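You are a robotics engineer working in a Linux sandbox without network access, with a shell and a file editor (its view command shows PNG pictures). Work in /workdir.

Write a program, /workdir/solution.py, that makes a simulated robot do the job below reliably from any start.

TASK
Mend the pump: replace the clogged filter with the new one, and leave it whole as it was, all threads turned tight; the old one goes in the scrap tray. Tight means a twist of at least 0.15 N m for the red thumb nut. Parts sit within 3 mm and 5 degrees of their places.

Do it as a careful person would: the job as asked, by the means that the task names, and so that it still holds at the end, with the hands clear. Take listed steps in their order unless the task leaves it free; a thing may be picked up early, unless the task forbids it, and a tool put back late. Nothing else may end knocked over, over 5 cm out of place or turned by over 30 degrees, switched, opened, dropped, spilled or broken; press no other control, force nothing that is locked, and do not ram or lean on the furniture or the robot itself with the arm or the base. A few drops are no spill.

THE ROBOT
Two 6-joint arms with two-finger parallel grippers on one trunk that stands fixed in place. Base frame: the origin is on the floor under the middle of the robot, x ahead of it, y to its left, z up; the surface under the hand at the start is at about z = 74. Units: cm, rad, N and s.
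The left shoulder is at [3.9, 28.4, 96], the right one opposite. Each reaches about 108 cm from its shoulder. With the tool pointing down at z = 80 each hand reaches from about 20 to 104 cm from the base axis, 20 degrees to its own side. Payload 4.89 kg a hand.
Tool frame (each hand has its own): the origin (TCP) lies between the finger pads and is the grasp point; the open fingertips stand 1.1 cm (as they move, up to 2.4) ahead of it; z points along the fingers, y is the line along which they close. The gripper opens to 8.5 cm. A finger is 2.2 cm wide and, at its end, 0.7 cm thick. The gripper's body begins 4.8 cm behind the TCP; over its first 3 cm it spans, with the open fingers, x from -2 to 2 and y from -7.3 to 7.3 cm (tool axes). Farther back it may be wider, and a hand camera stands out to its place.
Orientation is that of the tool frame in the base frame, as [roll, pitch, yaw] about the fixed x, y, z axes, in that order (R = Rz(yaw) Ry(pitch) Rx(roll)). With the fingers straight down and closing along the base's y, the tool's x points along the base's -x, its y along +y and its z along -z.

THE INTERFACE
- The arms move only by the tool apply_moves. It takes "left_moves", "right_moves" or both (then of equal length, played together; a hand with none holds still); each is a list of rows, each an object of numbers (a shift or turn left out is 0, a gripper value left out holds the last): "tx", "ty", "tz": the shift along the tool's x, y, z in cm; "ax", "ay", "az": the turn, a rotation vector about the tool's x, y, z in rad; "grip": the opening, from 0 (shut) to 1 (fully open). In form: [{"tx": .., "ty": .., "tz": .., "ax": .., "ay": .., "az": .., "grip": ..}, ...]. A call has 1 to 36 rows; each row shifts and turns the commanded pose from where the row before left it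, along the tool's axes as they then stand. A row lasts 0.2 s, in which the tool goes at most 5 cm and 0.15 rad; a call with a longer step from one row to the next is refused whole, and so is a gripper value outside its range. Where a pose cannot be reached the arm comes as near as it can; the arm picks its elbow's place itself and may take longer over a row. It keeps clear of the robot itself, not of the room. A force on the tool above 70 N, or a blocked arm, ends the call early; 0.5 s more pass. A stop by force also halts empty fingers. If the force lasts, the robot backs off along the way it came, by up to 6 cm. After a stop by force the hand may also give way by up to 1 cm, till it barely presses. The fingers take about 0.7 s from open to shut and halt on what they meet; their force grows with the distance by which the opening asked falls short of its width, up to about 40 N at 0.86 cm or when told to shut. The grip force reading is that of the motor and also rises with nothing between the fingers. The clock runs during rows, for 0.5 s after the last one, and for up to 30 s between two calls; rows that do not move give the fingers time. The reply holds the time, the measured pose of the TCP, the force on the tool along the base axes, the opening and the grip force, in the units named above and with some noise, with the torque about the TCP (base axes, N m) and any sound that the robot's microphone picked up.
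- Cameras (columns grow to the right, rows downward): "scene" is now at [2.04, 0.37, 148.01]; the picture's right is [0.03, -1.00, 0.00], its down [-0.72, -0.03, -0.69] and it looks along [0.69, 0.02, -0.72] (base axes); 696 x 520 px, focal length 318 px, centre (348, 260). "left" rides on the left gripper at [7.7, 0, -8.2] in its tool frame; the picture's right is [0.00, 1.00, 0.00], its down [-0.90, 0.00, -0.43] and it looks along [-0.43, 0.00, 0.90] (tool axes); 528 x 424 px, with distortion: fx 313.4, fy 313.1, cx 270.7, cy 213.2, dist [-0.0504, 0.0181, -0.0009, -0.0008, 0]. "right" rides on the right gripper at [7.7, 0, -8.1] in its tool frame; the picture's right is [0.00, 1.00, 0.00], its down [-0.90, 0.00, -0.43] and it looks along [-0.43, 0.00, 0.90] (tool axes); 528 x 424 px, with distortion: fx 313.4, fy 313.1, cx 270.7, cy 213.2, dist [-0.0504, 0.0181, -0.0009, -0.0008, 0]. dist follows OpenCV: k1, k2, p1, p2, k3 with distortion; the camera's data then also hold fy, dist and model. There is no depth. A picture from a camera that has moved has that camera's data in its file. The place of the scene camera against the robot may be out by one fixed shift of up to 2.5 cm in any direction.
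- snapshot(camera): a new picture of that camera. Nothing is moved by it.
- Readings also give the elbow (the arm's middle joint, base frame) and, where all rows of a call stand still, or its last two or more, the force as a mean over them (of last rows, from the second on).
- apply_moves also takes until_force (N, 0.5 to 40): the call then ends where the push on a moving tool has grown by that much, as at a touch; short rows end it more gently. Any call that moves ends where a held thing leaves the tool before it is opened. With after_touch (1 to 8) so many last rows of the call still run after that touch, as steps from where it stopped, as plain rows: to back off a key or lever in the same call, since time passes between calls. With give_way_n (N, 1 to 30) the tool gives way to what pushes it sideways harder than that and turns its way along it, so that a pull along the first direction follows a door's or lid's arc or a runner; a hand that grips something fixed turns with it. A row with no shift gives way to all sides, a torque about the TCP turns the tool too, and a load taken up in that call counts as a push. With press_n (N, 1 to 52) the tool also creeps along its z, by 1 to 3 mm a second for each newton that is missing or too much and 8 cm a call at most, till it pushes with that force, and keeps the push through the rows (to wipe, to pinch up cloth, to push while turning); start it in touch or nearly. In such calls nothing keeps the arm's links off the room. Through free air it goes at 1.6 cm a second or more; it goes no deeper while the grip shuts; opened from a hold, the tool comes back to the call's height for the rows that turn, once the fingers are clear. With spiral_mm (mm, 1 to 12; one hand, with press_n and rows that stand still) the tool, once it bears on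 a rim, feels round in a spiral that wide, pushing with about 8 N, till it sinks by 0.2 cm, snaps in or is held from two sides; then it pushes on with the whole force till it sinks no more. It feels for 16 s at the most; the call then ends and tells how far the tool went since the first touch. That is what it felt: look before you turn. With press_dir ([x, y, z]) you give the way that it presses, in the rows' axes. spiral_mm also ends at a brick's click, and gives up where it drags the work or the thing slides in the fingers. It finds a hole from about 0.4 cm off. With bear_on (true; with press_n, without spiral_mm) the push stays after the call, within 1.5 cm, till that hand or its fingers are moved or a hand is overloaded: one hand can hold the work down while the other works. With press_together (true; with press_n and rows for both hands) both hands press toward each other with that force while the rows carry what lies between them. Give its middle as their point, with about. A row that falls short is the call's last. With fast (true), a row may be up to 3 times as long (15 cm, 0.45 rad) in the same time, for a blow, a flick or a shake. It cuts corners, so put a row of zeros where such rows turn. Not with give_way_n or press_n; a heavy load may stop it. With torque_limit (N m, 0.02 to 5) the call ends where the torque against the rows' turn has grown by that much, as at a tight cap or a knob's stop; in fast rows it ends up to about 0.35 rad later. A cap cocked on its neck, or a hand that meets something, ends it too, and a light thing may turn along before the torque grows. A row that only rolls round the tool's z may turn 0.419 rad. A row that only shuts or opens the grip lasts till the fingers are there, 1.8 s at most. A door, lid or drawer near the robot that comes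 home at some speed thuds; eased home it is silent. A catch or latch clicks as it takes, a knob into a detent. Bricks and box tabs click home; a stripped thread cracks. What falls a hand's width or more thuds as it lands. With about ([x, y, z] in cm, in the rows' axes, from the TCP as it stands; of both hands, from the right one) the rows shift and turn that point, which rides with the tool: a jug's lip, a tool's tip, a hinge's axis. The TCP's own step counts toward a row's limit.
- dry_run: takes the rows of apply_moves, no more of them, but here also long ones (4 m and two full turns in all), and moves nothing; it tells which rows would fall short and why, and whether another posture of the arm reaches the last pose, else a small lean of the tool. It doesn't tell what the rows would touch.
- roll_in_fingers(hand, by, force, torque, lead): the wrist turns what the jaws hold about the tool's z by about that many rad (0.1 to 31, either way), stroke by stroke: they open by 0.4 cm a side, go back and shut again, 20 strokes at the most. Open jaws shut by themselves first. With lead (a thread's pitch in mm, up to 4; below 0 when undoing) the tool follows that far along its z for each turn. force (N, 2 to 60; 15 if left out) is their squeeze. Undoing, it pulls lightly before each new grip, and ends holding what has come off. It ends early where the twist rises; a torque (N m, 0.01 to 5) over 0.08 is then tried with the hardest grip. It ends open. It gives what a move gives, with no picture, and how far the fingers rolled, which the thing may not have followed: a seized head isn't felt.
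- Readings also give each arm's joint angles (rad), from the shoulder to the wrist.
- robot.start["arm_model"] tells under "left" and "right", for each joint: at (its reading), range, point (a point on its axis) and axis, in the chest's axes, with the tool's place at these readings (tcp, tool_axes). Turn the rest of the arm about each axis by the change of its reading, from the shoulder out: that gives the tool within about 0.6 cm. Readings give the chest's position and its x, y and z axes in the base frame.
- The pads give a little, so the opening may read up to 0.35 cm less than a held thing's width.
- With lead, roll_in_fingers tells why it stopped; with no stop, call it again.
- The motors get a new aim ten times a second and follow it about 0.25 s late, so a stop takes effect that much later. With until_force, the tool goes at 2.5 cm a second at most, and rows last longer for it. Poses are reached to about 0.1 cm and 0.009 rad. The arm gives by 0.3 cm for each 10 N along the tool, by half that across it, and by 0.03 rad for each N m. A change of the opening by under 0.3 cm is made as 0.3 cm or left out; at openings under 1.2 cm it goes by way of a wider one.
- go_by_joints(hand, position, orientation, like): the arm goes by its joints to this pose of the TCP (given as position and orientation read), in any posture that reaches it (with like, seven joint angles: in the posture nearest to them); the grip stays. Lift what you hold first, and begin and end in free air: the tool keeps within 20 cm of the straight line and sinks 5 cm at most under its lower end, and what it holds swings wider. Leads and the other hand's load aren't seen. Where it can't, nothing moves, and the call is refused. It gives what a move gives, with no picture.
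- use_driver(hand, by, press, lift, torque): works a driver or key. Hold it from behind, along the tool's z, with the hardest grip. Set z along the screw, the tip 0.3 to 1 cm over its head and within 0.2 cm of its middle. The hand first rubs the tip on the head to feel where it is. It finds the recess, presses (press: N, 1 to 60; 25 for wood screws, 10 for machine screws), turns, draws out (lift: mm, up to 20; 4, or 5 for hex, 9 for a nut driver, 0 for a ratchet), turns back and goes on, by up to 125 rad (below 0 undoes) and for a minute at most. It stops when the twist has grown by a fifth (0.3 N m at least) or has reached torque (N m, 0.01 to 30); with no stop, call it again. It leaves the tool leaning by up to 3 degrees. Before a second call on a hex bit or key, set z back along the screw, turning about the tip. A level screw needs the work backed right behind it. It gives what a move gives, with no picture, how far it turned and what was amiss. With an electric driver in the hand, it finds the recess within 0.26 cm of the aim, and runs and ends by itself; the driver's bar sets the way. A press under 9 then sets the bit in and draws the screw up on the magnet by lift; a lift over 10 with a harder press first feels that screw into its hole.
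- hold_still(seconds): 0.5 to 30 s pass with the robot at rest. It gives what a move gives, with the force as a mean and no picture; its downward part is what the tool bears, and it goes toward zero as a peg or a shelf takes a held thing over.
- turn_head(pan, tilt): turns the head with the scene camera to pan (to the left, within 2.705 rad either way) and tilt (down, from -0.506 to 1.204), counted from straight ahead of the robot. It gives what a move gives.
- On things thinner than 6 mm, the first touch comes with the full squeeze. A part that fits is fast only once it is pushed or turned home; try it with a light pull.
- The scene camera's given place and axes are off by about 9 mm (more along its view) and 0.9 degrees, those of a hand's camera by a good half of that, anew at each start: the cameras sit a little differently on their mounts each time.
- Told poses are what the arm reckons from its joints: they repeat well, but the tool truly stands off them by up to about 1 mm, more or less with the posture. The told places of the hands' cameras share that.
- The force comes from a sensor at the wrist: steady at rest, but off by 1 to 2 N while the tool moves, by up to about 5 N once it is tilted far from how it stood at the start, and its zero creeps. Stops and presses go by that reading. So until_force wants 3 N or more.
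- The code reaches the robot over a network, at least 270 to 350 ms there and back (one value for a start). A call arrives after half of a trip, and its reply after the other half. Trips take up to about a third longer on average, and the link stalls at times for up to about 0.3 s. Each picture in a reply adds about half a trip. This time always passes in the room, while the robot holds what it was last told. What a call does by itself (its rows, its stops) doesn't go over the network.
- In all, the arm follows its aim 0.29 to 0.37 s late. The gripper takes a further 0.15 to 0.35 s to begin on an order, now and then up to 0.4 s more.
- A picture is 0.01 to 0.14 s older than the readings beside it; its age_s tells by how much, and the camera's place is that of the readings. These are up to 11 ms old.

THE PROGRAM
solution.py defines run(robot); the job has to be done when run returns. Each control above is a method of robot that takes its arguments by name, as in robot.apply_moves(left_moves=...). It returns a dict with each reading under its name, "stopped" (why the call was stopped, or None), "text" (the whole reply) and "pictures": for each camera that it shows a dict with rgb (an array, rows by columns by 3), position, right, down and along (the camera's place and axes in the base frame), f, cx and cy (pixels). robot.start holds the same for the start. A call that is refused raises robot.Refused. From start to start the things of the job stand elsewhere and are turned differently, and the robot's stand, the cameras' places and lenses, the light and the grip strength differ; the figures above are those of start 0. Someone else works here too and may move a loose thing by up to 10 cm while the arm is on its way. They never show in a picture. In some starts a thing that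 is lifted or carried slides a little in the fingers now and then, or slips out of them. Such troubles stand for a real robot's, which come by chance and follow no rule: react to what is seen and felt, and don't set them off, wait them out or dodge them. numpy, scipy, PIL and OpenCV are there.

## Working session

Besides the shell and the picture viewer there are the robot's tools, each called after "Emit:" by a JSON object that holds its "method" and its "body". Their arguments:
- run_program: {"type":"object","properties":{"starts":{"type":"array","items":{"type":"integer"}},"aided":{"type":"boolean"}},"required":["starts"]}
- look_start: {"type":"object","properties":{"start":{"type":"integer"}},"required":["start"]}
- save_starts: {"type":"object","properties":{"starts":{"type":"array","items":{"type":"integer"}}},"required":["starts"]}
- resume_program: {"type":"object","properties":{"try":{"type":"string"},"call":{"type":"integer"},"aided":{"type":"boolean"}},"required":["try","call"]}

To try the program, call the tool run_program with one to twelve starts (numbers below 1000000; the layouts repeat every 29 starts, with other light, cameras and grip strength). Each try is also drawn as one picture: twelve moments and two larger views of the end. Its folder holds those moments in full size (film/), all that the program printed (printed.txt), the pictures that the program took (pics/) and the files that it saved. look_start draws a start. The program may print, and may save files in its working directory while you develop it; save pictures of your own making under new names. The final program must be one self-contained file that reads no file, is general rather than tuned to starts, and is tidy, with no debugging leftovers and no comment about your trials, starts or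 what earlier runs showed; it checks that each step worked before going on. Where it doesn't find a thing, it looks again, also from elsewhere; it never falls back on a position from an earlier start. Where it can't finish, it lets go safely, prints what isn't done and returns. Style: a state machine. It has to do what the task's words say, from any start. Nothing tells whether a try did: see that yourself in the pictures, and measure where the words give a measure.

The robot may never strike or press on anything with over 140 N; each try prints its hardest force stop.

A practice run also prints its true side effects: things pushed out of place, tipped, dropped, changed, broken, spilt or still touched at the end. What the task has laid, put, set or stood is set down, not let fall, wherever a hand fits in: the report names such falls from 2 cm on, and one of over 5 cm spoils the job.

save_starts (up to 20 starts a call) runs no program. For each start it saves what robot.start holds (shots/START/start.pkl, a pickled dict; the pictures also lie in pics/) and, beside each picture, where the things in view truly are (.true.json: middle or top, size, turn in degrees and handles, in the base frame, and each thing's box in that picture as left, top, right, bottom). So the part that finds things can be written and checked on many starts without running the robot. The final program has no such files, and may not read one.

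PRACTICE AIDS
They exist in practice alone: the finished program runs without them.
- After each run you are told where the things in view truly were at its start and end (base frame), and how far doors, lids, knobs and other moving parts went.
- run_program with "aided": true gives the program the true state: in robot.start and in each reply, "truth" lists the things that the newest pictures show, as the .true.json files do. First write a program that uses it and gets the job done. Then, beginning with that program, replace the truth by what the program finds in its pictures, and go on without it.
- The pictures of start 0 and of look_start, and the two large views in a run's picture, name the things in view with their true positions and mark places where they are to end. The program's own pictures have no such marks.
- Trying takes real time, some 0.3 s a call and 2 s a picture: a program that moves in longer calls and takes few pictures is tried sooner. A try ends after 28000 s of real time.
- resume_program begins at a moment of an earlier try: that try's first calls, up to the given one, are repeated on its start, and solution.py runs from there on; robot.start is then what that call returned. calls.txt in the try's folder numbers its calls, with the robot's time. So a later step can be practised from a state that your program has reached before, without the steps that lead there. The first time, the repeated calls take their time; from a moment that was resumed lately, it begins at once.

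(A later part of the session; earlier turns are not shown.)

Emit:
{"method": "run_program", "body": {"starts": [108,50,15,16,18,19,22,23,24,28], "aided": true}}

```text
start 108: the program ran to its end; ended at 613 s after 318 calls; force stops 0; side effects: none; picture: runs/022_start108/film.png
truly, at the start (base frame, cm): intake plate middle [70.6, 3.0, 81.5], turned 90.0 degrees; new filter middle [67.7, -4.5, 76.2], turned 157.0 degrees; strainer cage middle [70.6, 3.0, 83.7], turned 90.0 degrees; red thumb nut middle [70.6, 3.0, 86.3], turned 90.0 degrees; clogged filter middle [70.6, 3.0, 83.0], turned 91.0 degrees; scrap tray top [64.6, 23.5, 75.3], turned 90.0 degrees; scrap tray middle [64.6, 23.5, 76.0], turned 90.0 degrees; yellow t-shirt middle [70.0, 58.1, 74.2], its own corners (two of the hem, then the upper outer ends) [[53.3, 35.0, 74.2], [86.6, 35.0, 74.2], [95.2, 69.6, 74.3], [44.8, 69.6, 74.3]], the middle of its top edge [70.0, 78.4, 74.2], 100% lying open; pump head middle [70.6, 4.5, 80.8], turned 90.0 degrees; pump leaflet middle [50.3, 7.7, 89.0], turned 118.0 degrees
truly, at the end (base frame, cm): intake plate middle [70.6, 3.1, 81.5], turned 89.0 degrees; new filter middle [70.6, 2.9, 83.0], turned 162.0 degrees; metal screen middle [70.7, 3.0, 84.7], turned 66.0 degrees; strainer cage middle [70.7, 3.0, 83.7], turned 52.0 degrees; red thumb nut middle [70.6, 3.0, 86.3], turned -165.0 degrees; clogged filter middle [64.7, 23.8, 76.4], turned 127.0 degrees; scrap tray top [64.6, 23.5, 75.3], turned 90.0 degrees; scrap tray middle [64.6, 23.5, 76.0], turned 90.0 degrees; yellow t-shirt middle [70.0, 58.1, 74.2], its own corners (two of the hem, then the upper outer ends) [[53.3, 35.0, 74.2], [86.6, 35.0, 74.2], [95.2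, 69.6, 74.3], [44.8, 69.6, 74.3]], the middle of its top edge [70.0, 78.4, 74.2], 100% lying open; pump leaflet middle [47.4, 5.9, 87.8], turned 112.0 degrees
The pump is mended; the nut was tightened with 0.31 N m.

start 50: the program ran to its end; ended at 601 s after 337 calls; force stops 0; side effects: none; picture: runs/022_start50/film.png
truly, at the start (base frame, cm): intake plate middle [70.6, 3.0, 81.5], turned 90.0 degrees; new filter middle [67.7, -4.5, 76.2], turned 157.0 degrees; strainer cage middle [70.6, 3.0, 83.7], turned 90.0 degrees; red thumb nut middle [70.6, 3.0, 86.3], turned 90.0 degrees; clogged filter middle [70.6, 3.0, 83.0], turned 91.0 degrees; scrap tray top [64.6, 23.5, 75.3], turned 90.0 degrees; pump leaflet middle [50.3, 7.7, 89.0], turned 118.0 degrees; scrap tray middle [64.6, 23.5, 76.0], turned 90.0 degrees; pump head middle [70.6, 4.5, 80.8], turned 90.0 degrees; yellow t-shirt middle [70.0, 58.1, 74.2], its own corners (two of the hem, then the upper outer ends) [[53.3, 35.0, 74.2], [86.6, 35.0, 74.2], [95.2, 69.6, 74.3], [44.8, 69.6, 74.3]], the middle of its top edge [70.0, 78.4, 74.2], 100% lying open
truly, at the end (base frame, cm): strainer cage middle [70.6, 3.1, 83.7], turned 70.0 degrees; red thumb nut middle [70.6, 3.0, 86.3], turned -177.0 degrees; clogged filter middle [64.9, 23.7, 76.4], turned 129.0 degrees; scrap tray top [64.6, 23.5, 75.3], turned 90.0 degrees; scrap tray middle [64.6, 23.5, 76.0], turned 90.0 degrees; yellow t-shirt middle [70.0, 58.1, 74.2], its own corners (two of the hem, then the upper outer ends) [[53.3, 35.0, 74.2], [86.6, 35.0, 74.2], [95.2, 69.6, 74.3], [44.8, 69.6, 74.3]], the middle of its top edge [70.0, 78.4, 74.2], 100% lying open; pump leaflet middle [48.0, 5.6, 87.9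], turned 114.0 degrees
The pump is mended; the nut was tightened with 0.37 N m.

start 15: the program ran to its end; ended at 554 s after 291 calls; force stops 0; side effects: none; picture: runs/022_start15/film.png
truly, at the start (base frame, cm): intake plate middle [79.5, 2.0, 81.5], turned -90.0 degrees; new filter middle [84.8, 17.6, 76.0], turned 100.0 degrees; strainer cage middle [79.5, 2.0, 83.7], turned -90.0 degrees; red thumb nut middle [79.5, 2.0, 86.3], turned -90.0 degrees; clogged filter middle [79.5, 2.0, 83.0], turned -90.0 degrees; scrap tray top [85.5, -18.5, 75.3], turned -90.0 degrees; scrap tray middle [85.5, -18.5, 76.0], turned -90.0 degrees
truly, at the end (base frame, cm): intake plate middle [79.6, 2.0, 81.5], turned -91.0 degrees; new filter middle [79.6, 2.1, 83.0], turned 95.0 degrees; strainer cage middle [79.5, 2.1, 83.7], turned -134.0 degrees; red thumb nut middle [79.5, 2.0, 86.3], turned -123.0 degrees; clogged filter middle [85.8, -18.7, 76.4], turned -37.0 degrees; scrap tray top [85.5, -18.5, 75.3], turned -90.0 degrees
The pump is mended; the nut was tightened with 0.34 N m.

start 16: the program ran to its end; ended at 229 s after 99 calls; force stops 0; side effects: bp nut on the floor; picture: runs/022_start16/film.png
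truly, at the start (base frame, cm): intake plate middle [75.5, -7.0, 81.5], turned 90.0 degrees; new filter middle [67.1, -17.7, 76.0], turned 85.0 degrees; metal screen middle [75.5, -7.0, 84.7], turned 90.0 degrees; strainer cage middle [75.5, -7.0, 83.7], turned 90.0 degrees; red thumb nut middle [75.5, -7.0, 86.3], turned 90.0 degrees; clogged filter middle [75.5, -7.0, 83.0], turned 90.0 degrees; scrap tray top [69.5, 13.5, 75.3], turned 90.0 degrees; scrap tray middle [69.5, 13.5, 76.0], turned 90.0 degrees; pump leaflet middle [45.5, -2.8, 87.3], turned 94.0 degrees; yellow t-shirt middle [75.0, 48.2, 74.2], its own corners (two of the hem, then the upper outer ends) [[58.3, 25.0, 74.2], [91.6, 25.0, 74.2], [100.2, 59.6, 74.3], [49.7, 59.6, 74.3]], the middle of its top edge [75.0, 68.4, 74.2], 100% lying open; pump head middle [75.5, -5.5, 80.8], turned 90.0 degrees
truly, at the end (base frame, cm): intake plate middle [75.5, -7.0, 81.5], turned 91.0 degrees; new filter middle [67.1, -17.7, 76.0], turned 85.0 degrees; metal screen middle [75.5, -7.0, 84.7], turned 91.0 degrees; strainer cage middle [75.6, -7.0, 83.7], turned 91.0 degrees; red thumb nut middle [158.5, -73.0, 1.5], turned -64.0 degrees; clogged filter middle [75.5, -7.0, 83.0], turned 91.0 degrees; scrap tray top [69.5, 13.5, 75.3], turned 90.0 degrees; yellow t-shirt middle [75.0, 48.2, 74.2], its own corners (two of the hem, then the upper outer ends) [[58.3, 25.0, 74.2], [91.6, 25.0, 74.2], [100.2, 59.6, 74.3], [49.7, 59.6, 74.3]], the middle of its top edge [75.0, 68.4, 74.2], 100% lying open
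Not done: the new filter is not on the pump; the thumb nut is not on the pump; the clogged filter is not in the scrap tray; the nut is not known to be seated and tight

start 18: the program ran to its end; ended at 549 s after 253 calls; force stops 0; side effects: bp filter old was dropped, not set down; picture: runs/022_start18/film.png
truly, at the start (base frame, cm): intake plate middle [70.5, -7.0, 81.5], turned 90.0 degrees; new filter middle [61.6, -35.6, 75.9], turned -86.0 degrees; strainer cage middle [70.5, -7.0, 83.7], turned 90.0 degrees; red thumb nut middle [70.5, -7.0, 86.3], turned 90.0 degrees; clogged filter middle [70.5, -7.0, 83.0], turned 90.0 degrees; scrap tray top [64.5, 13.5, 75.3], turned 90.0 degrees; pump leaflet middle [41.3, 0.2, 87.3], turned 80.0 degrees; scrap tray middle [64.5, 13.5, 76.0], turned 90.0 degrees; pump head middle [70.5, -5.6, 80.8], turned 90.0 degrees; pump board middle [70.5, -7.0, 75.8], turned 90.0 degrees
truly, at the end (base frame, cm): intake plate middle [70.5, -7.0, 81.5], turned 91.0 degrees; new filter middle [61.6, -35.6, 75.9], turned -87.0 degrees; metal screen middle [75.6, 2.9, 75.5], turned -126.0 degrees; strainer cage middle [70.4, -18.0, 76.7], turned 57.0 degrees; red thumb nut middle [79.5, -10.1, 75.6], turned -169.0 degrees; clogged filter middle [57.5, 4.8, 76.0], turned 67.0 degrees; scrap tray top [64.5, 13.5, 75.3], turned 90.0 degrees; yellow t-shirt middle [70.0, 48.1, 74.2], its own corners (two of the hem, then the upper outer ends) [[53.3, 25.0, 74.2], [86.6, 25.0, 74.2], [95.2, 59.6, 74.3], [44.8, 59.6, 74.3]], the middle of its top edge [70.0, 68.4, 74.2], 100% lying open
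Not done: the new filter is not on the pump; the metal screen is not on the pump; the strainer cage is not on the pump; the thumb nut is not on the pump; the clogged filter is not in the scrap tray; the nut is not known to be seated and tight

start 19: the program ran to its end; ended at 514 s after 213 calls; force stops 0; side effects: none; picture: runs/022_start19/film.png
truly, at the start (base frame, cm): intake plate middle [70.5, -2.0, 81.5], turned 90.0 degrees; new filter middle [70.2, -22.3, 76.0], turned 162.0 degrees; strainer cage middle [70.5, -2.0, 83.7], turned 90.0 degrees; red thumb nut middle [70.5, -2.0, 86.3], turned 90.0 degrees; clogged filter middle [70.5, -2.0, 83.0], turned 90.0 degrees; scrap tray top [64.5, 18.5, 75.3], turned 90.0 degrees; scrap tray middle [64.5, 18.5, 76.0], turned 90.0 degrees; pump leaflet middle [41.9, -1.3, 87.3], turned 100.0 degrees; pump head middle [70.5, -0.5, 80.8], turned 90.0 degrees; pump board middle [70.5, -2.0, 75.8], turned 90.0 degrees; yellow t-shirt middle [70.0, 53.2, 74.2], its own corners (two of the hem, then the upper outer ends) [[53.3, 30.0, 74.2], [86.6, 30.0, 74.2], [95.2, 64.6, 74.3], [44.7, 64.6, 74.3]], the middle of its top edge [70.0, 73.4, 74.2], 100% lying open
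truly, at the end (base frame, cm): intake plate middle [70.5, -2.0, 81.5], turned 91.0 degrees; new filter middle [70.2, -22.3, 76.0], turned 162.0 degrees; metal screen middle [70.5, -2.0, 84.6], turned 92.0 degrees; strainer cage middle [71.2, -3.7, 85.1], turned 79.0 degrees; red thumb nut middle [79.5, -5.1, 75.6], turned -173.0 degrees; clogged filter middle [70.5, -1.9, 83.0], turned 92.0 degrees; scrap tray top [64.5, 18.5, 75.3], turned 90.0 degrees; yellow t-shirt middle [70.0, 53.2, 74.2], its own corners (two of the hem, then the upper outer ends) [[53.3, 30.0, 74.2], [86.6, 30.0, 74.2], [95.2, 64.6, 74.3], [44.7, 64.6, 74.3]], the middle of its top edge [70.0, 73.4, 74.2], 100% lying open; scrap tray middle [64.5, 18.5, 76.0], turned 90.0 degrees
Not done: the new filter is not on the pump; the strainer cage is not on the pump; the thumb nut is not on the pump; the clogged filter is not in the scrap tray; the nut is not known to be seated and tight

start 22: the program ran to its end; ended at 690 s after 348 calls; force stops 0; side effects: none; picture: runs/022_start22/film.png
truly, at the start (base frame, cm): intake plate middle [70.5, -12.0, 81.5], turned 90.0 degrees; new filter middle [69.2, -21.8, 76.0], turned 1.0 degrees; metal screen middle [70.5, -12.0, 84.7], turned 90.0 degrees; strainer cage middle [70.5, -12.0, 83.7], turned 90.0 degrees; red thumb nut middle [70.5, -12.0, 86.3], turned 90.0 degrees; clogged filter middle [70.5, -12.0, 83.0], turned 90.0 degrees; scrap tray top [64.5, 8.5, 75.3], turned 90.0 degrees; scrap tray middle [64.5, 8.5, 76.0], turned 90.0 degrees; pump leaflet middle [41.0, -12.3, 87.3], turned 98.0 degrees; pump head middle [70.5, -10.5, 80.8], turned 90.0 degrees; pump board middle [70.5, -12.0, 75.8],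 turned 90.0 degrees; yellow t-shirt middle [70.0, 43.2, 74.2], its own corners (two of the hem, then the upper outer ends) [[53.3, 20.0, 74.2], [86.6, 20.0, 74.2], [95.2, 54.6, 74.3], [44.7, 54.6, 74.3]], the middle of its top edge [70.0, 63.4, 74.2], 100% lying open
truly, at the end (base frame, cm): intake plate middle [70.6, -11.9, 81.5], turned 89.0 degrees; new filter middle [70.5, -12.0, 83.0], turned -2.0 degrees; metal screen middle [70.5, -11.9, 84.7], turned 130.0 degrees; strainer cage middle [70.5, -11.9, 83.7], turned -31.0 degrees; red thumb nut middle [70.5, -12.0, 86.3], turned 97.0 degrees; clogged filter middle [64.4, 8.8, 76.4], turned 142.0 degrees; scrap tray top [64.5, 8.5, 75.3], turned 90.0 degrees; yellow t-shirt middle [70.0, 43.2, 74.2], its own corners (two of the hem, then the upper outer ends) [[53.3, 20.0, 74.2], [86.6, 20.0, 74.2], [95.2, 54.6, 74.3], [44.7, 54.6, 74.3]], the middle of its top edge [70.0, 63.4, 74.2], 100% lying open; pump leaflet middle [41.0, -12.3, 87.3], turned 98.0 degrees
The pump is mended; the nut was tightened with 0.33 N m.

start 23: the program ran to its end; ended at 882 s after 441 calls; force stops 0; side effects: none; picture: runs/022_start23/film.png
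truly, at the start (base frame, cm): intake plate middle [70.5, -7.0, 81.5], turned 90.0 degrees; new filter middle [60.1, -22.4, 76.0], turned -92.0 degrees; metal screen middle [70.5, -7.0, 84.7], turned 90.0 degrees; strainer cage middle [70.5, -7.0, 83.7], turned 90.0 degrees; red thumb nut middle [70.5, -7.0, 86.3], turned 90.0 degrees; clogged filter middle [70.5, -7.0, 83.0], turned 90.0 degrees; scrap tray top [64.5, 13.5, 75.3], turned 90.0 degrees; scrap tray middle [64.5, 13.5, 76.0], turned 90.0 degrees; pump leaflet middle [43.1, -6.3, 87.3], turned 86.0 degrees; pump head middle [70.5, -5.6, 80.8], turned 90.0 degrees; pump board middle [70.5, -7.0, 75.8], turned 90.0 degrees
truly, at the end (base frame, cm): intake plate middle [70.5, -7.0, 81.5], turned 92.0 degrees; new filter middle [70.5, -6.9, 83.0], turned -91.0 degrees; metal screen middle [70.6, -6.9, 84.7], turned -127.0 degrees; strainer cage middle [70.5, -6.9, 83.7], turned -112.0 degrees; red thumb nut middle [61.7, -10.2, 75.6], turned 48.0 degrees; clogged filter middle [64.5, 13.7, 76.4], turned 94.0 degrees; scrap tray top [64.5, 13.5, 75.3], turned 90.0 degrees; yellow t-shirt middle [70.0, 48.1, 74.2], its own corners (two of the hem, then the upper outer ends) [[53.3, 25.0, 74.2], [86.6, 25.0, 74.2], [95.2, 59.6, 74.3], [44.8, 59.6, 74.3]], the middle of its top edge [70.0, 68.4, 74.2], 100% lying open
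Not done: the thumb nut is not on the pump; the nut is not known to be seated and tight

start 24: the program ran to its end; ended at 548 s after 291 calls; force stops 0; side effects: none; picture: runs/022_start24/film.png
truly, at the start (base frame, cm): intake plate middle [70.5, 8.0, 81.5], turned 90.0 degrees; new filter middle [68.8, -1.1, 76.0], turned -144.0 degrees; strainer cage middle [70.5, 8.0, 83.7], turned 90.0 degrees; red thumb nut middle [70.5, 8.0, 86.3], turned 90.0 degrees; clogged filter middle [70.5, 8.0, 83.0], turned 90.0 degrees; scrap tray top [64.5, 28.5, 75.3], turned 90.0 degrees; pump leaflet middle [41.2, 12.2, 87.3], turned 83.0 degrees; scrap tray middle [64.5, 28.5, 76.0], turned 90.0 degrees; pump head middle [70.5, 9.4, 80.8], turned 90.0 degrees; pump board middle [70.5, 8.0, 75.8], turned 90.0 degrees
truly, at the end (base frame, cm): intake plate middle [70.6, 8.0, 81.5], turned 91.0 degrees; new filter middle [68.8, -1.1, 76.0], turned -144.0 degrees; metal screen middle [78.5, -0.1, 75.5], turned -107.0 degrees; strainer cage middle [62.6, 17.1, 76.7], turned 27.0 degrees; red thumb nut middle [61.5, 5.1, 75.6], turned 10.0 degrees; clogged filter middle [76.0, 18.7, 77.3], turned 173.0 degrees; scrap tray top [64.5, 28.5, 75.3], turned 90.0 degrees; scrap tray middle [64.5, 28.5, 76.0], turned 90.0 degrees; pump leaflet middle [42.2, 13.5, 87.3], turned 80.0 degrees; yellow t-shirt middle [70.0, 63.1, 74.2], its own corners (two of the hem, then the upper outer ends) [[53.3, 40.0, 74.2], [86.6, 40.0, 74.2], [95.2, 74.6, 74.3], [44.8, 74.6, 74.3]], the middle of its top edge [70.0, 83.4, 74.2], 100% lying open
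Not done: the new filter is not on the pump; the metal screen is not on the pump; the strainer cage is not on the pump; the thumb nut is not on the pump; the clogged filter is not in the scrap tray; the nut is not known to be seated and tight

start 28: the program ran to its end; ended at 652 s after 318 calls; force stops 0; side effects: none; picture: runs/022_start28/film.png
truly, at the start (base frame, cm): intake plate middle [74.5, 7.0, 81.5], turned -90.0 degrees; new filter middle [84.5, 10.2, 76.0], turned 128.0 degrees; strainer cage middle [74.5, 7.0, 83.7], turned -90.0 degrees; red thumb nut middle [74.5, 7.0, 86.3], turned -90.0 degrees; clogged filter middle [74.5, 7.0, 83.0], turned -90.0 degrees; scrap tray top [80.5, -13.5, 75.3], turned -90.0 degrees; pump head middle [74.5, 5.5, 80.8], turned -90.0 degrees; scrap tray middle [80.5, -13.5, 76.0], turned -90.0 degrees; pump board middle [74.5, 7.0, 75.8], turned -90.0 degrees
truly, at the end (base frame, cm): intake plate middle [74.5, 7.0, 81.5], turned -91.0 degrees; new filter middle [74.5, 6.9, 83.0], turned 127.0 degrees; strainer cage middle [74.5, 7.0, 83.7], turned 144.0 degrees; red thumb nut middle [74.5, 7.0, 86.3], turned -32.0 degrees; clogged filter middle [80.5, -13.5, 76.4], turned -138.0 degrees; scrap tray top [80.5, -13.5, 75.3], turned -90.0 degrees; yellow t-shirt middle [75.0, -48.2, 74.2], its own corners (two of the hem, then the upper outer ends) [[91.6, -25.0, 74.2], [58.3, -25.0, 74.2], [49.7, -59.6, 74.3], [100.2, -59.6, 74.3]], the middle of its top edge [75.0, -68.4, 74.2], 100% lying open
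The pump is mended; the nut was tightened with 0.31 N m.
```

```bash
cd /workdir && ls && cat mk.sh && ls runs 2>/dev/null | tail -20
```

```text
dev
exp
mk.sh
pics
runs
shots
solution.py
src
start0
v
#!/bin/sh
cd /workdir; if [ "$1" = final ]; then cat src/*.py > solution.py; else cat src/*.py dev/wrap.py > solution.py; fi; python3 -c "import solution"
021_start15
021_start16
021_start18
021_start19
021_start22
021_start23
021_start24
021_start25
021_start28
021_start50
022_start108
022_start15
022_start16
022_start18
022_start19
022_start22
022_start23
022_start24
022_start28
022_start50
```

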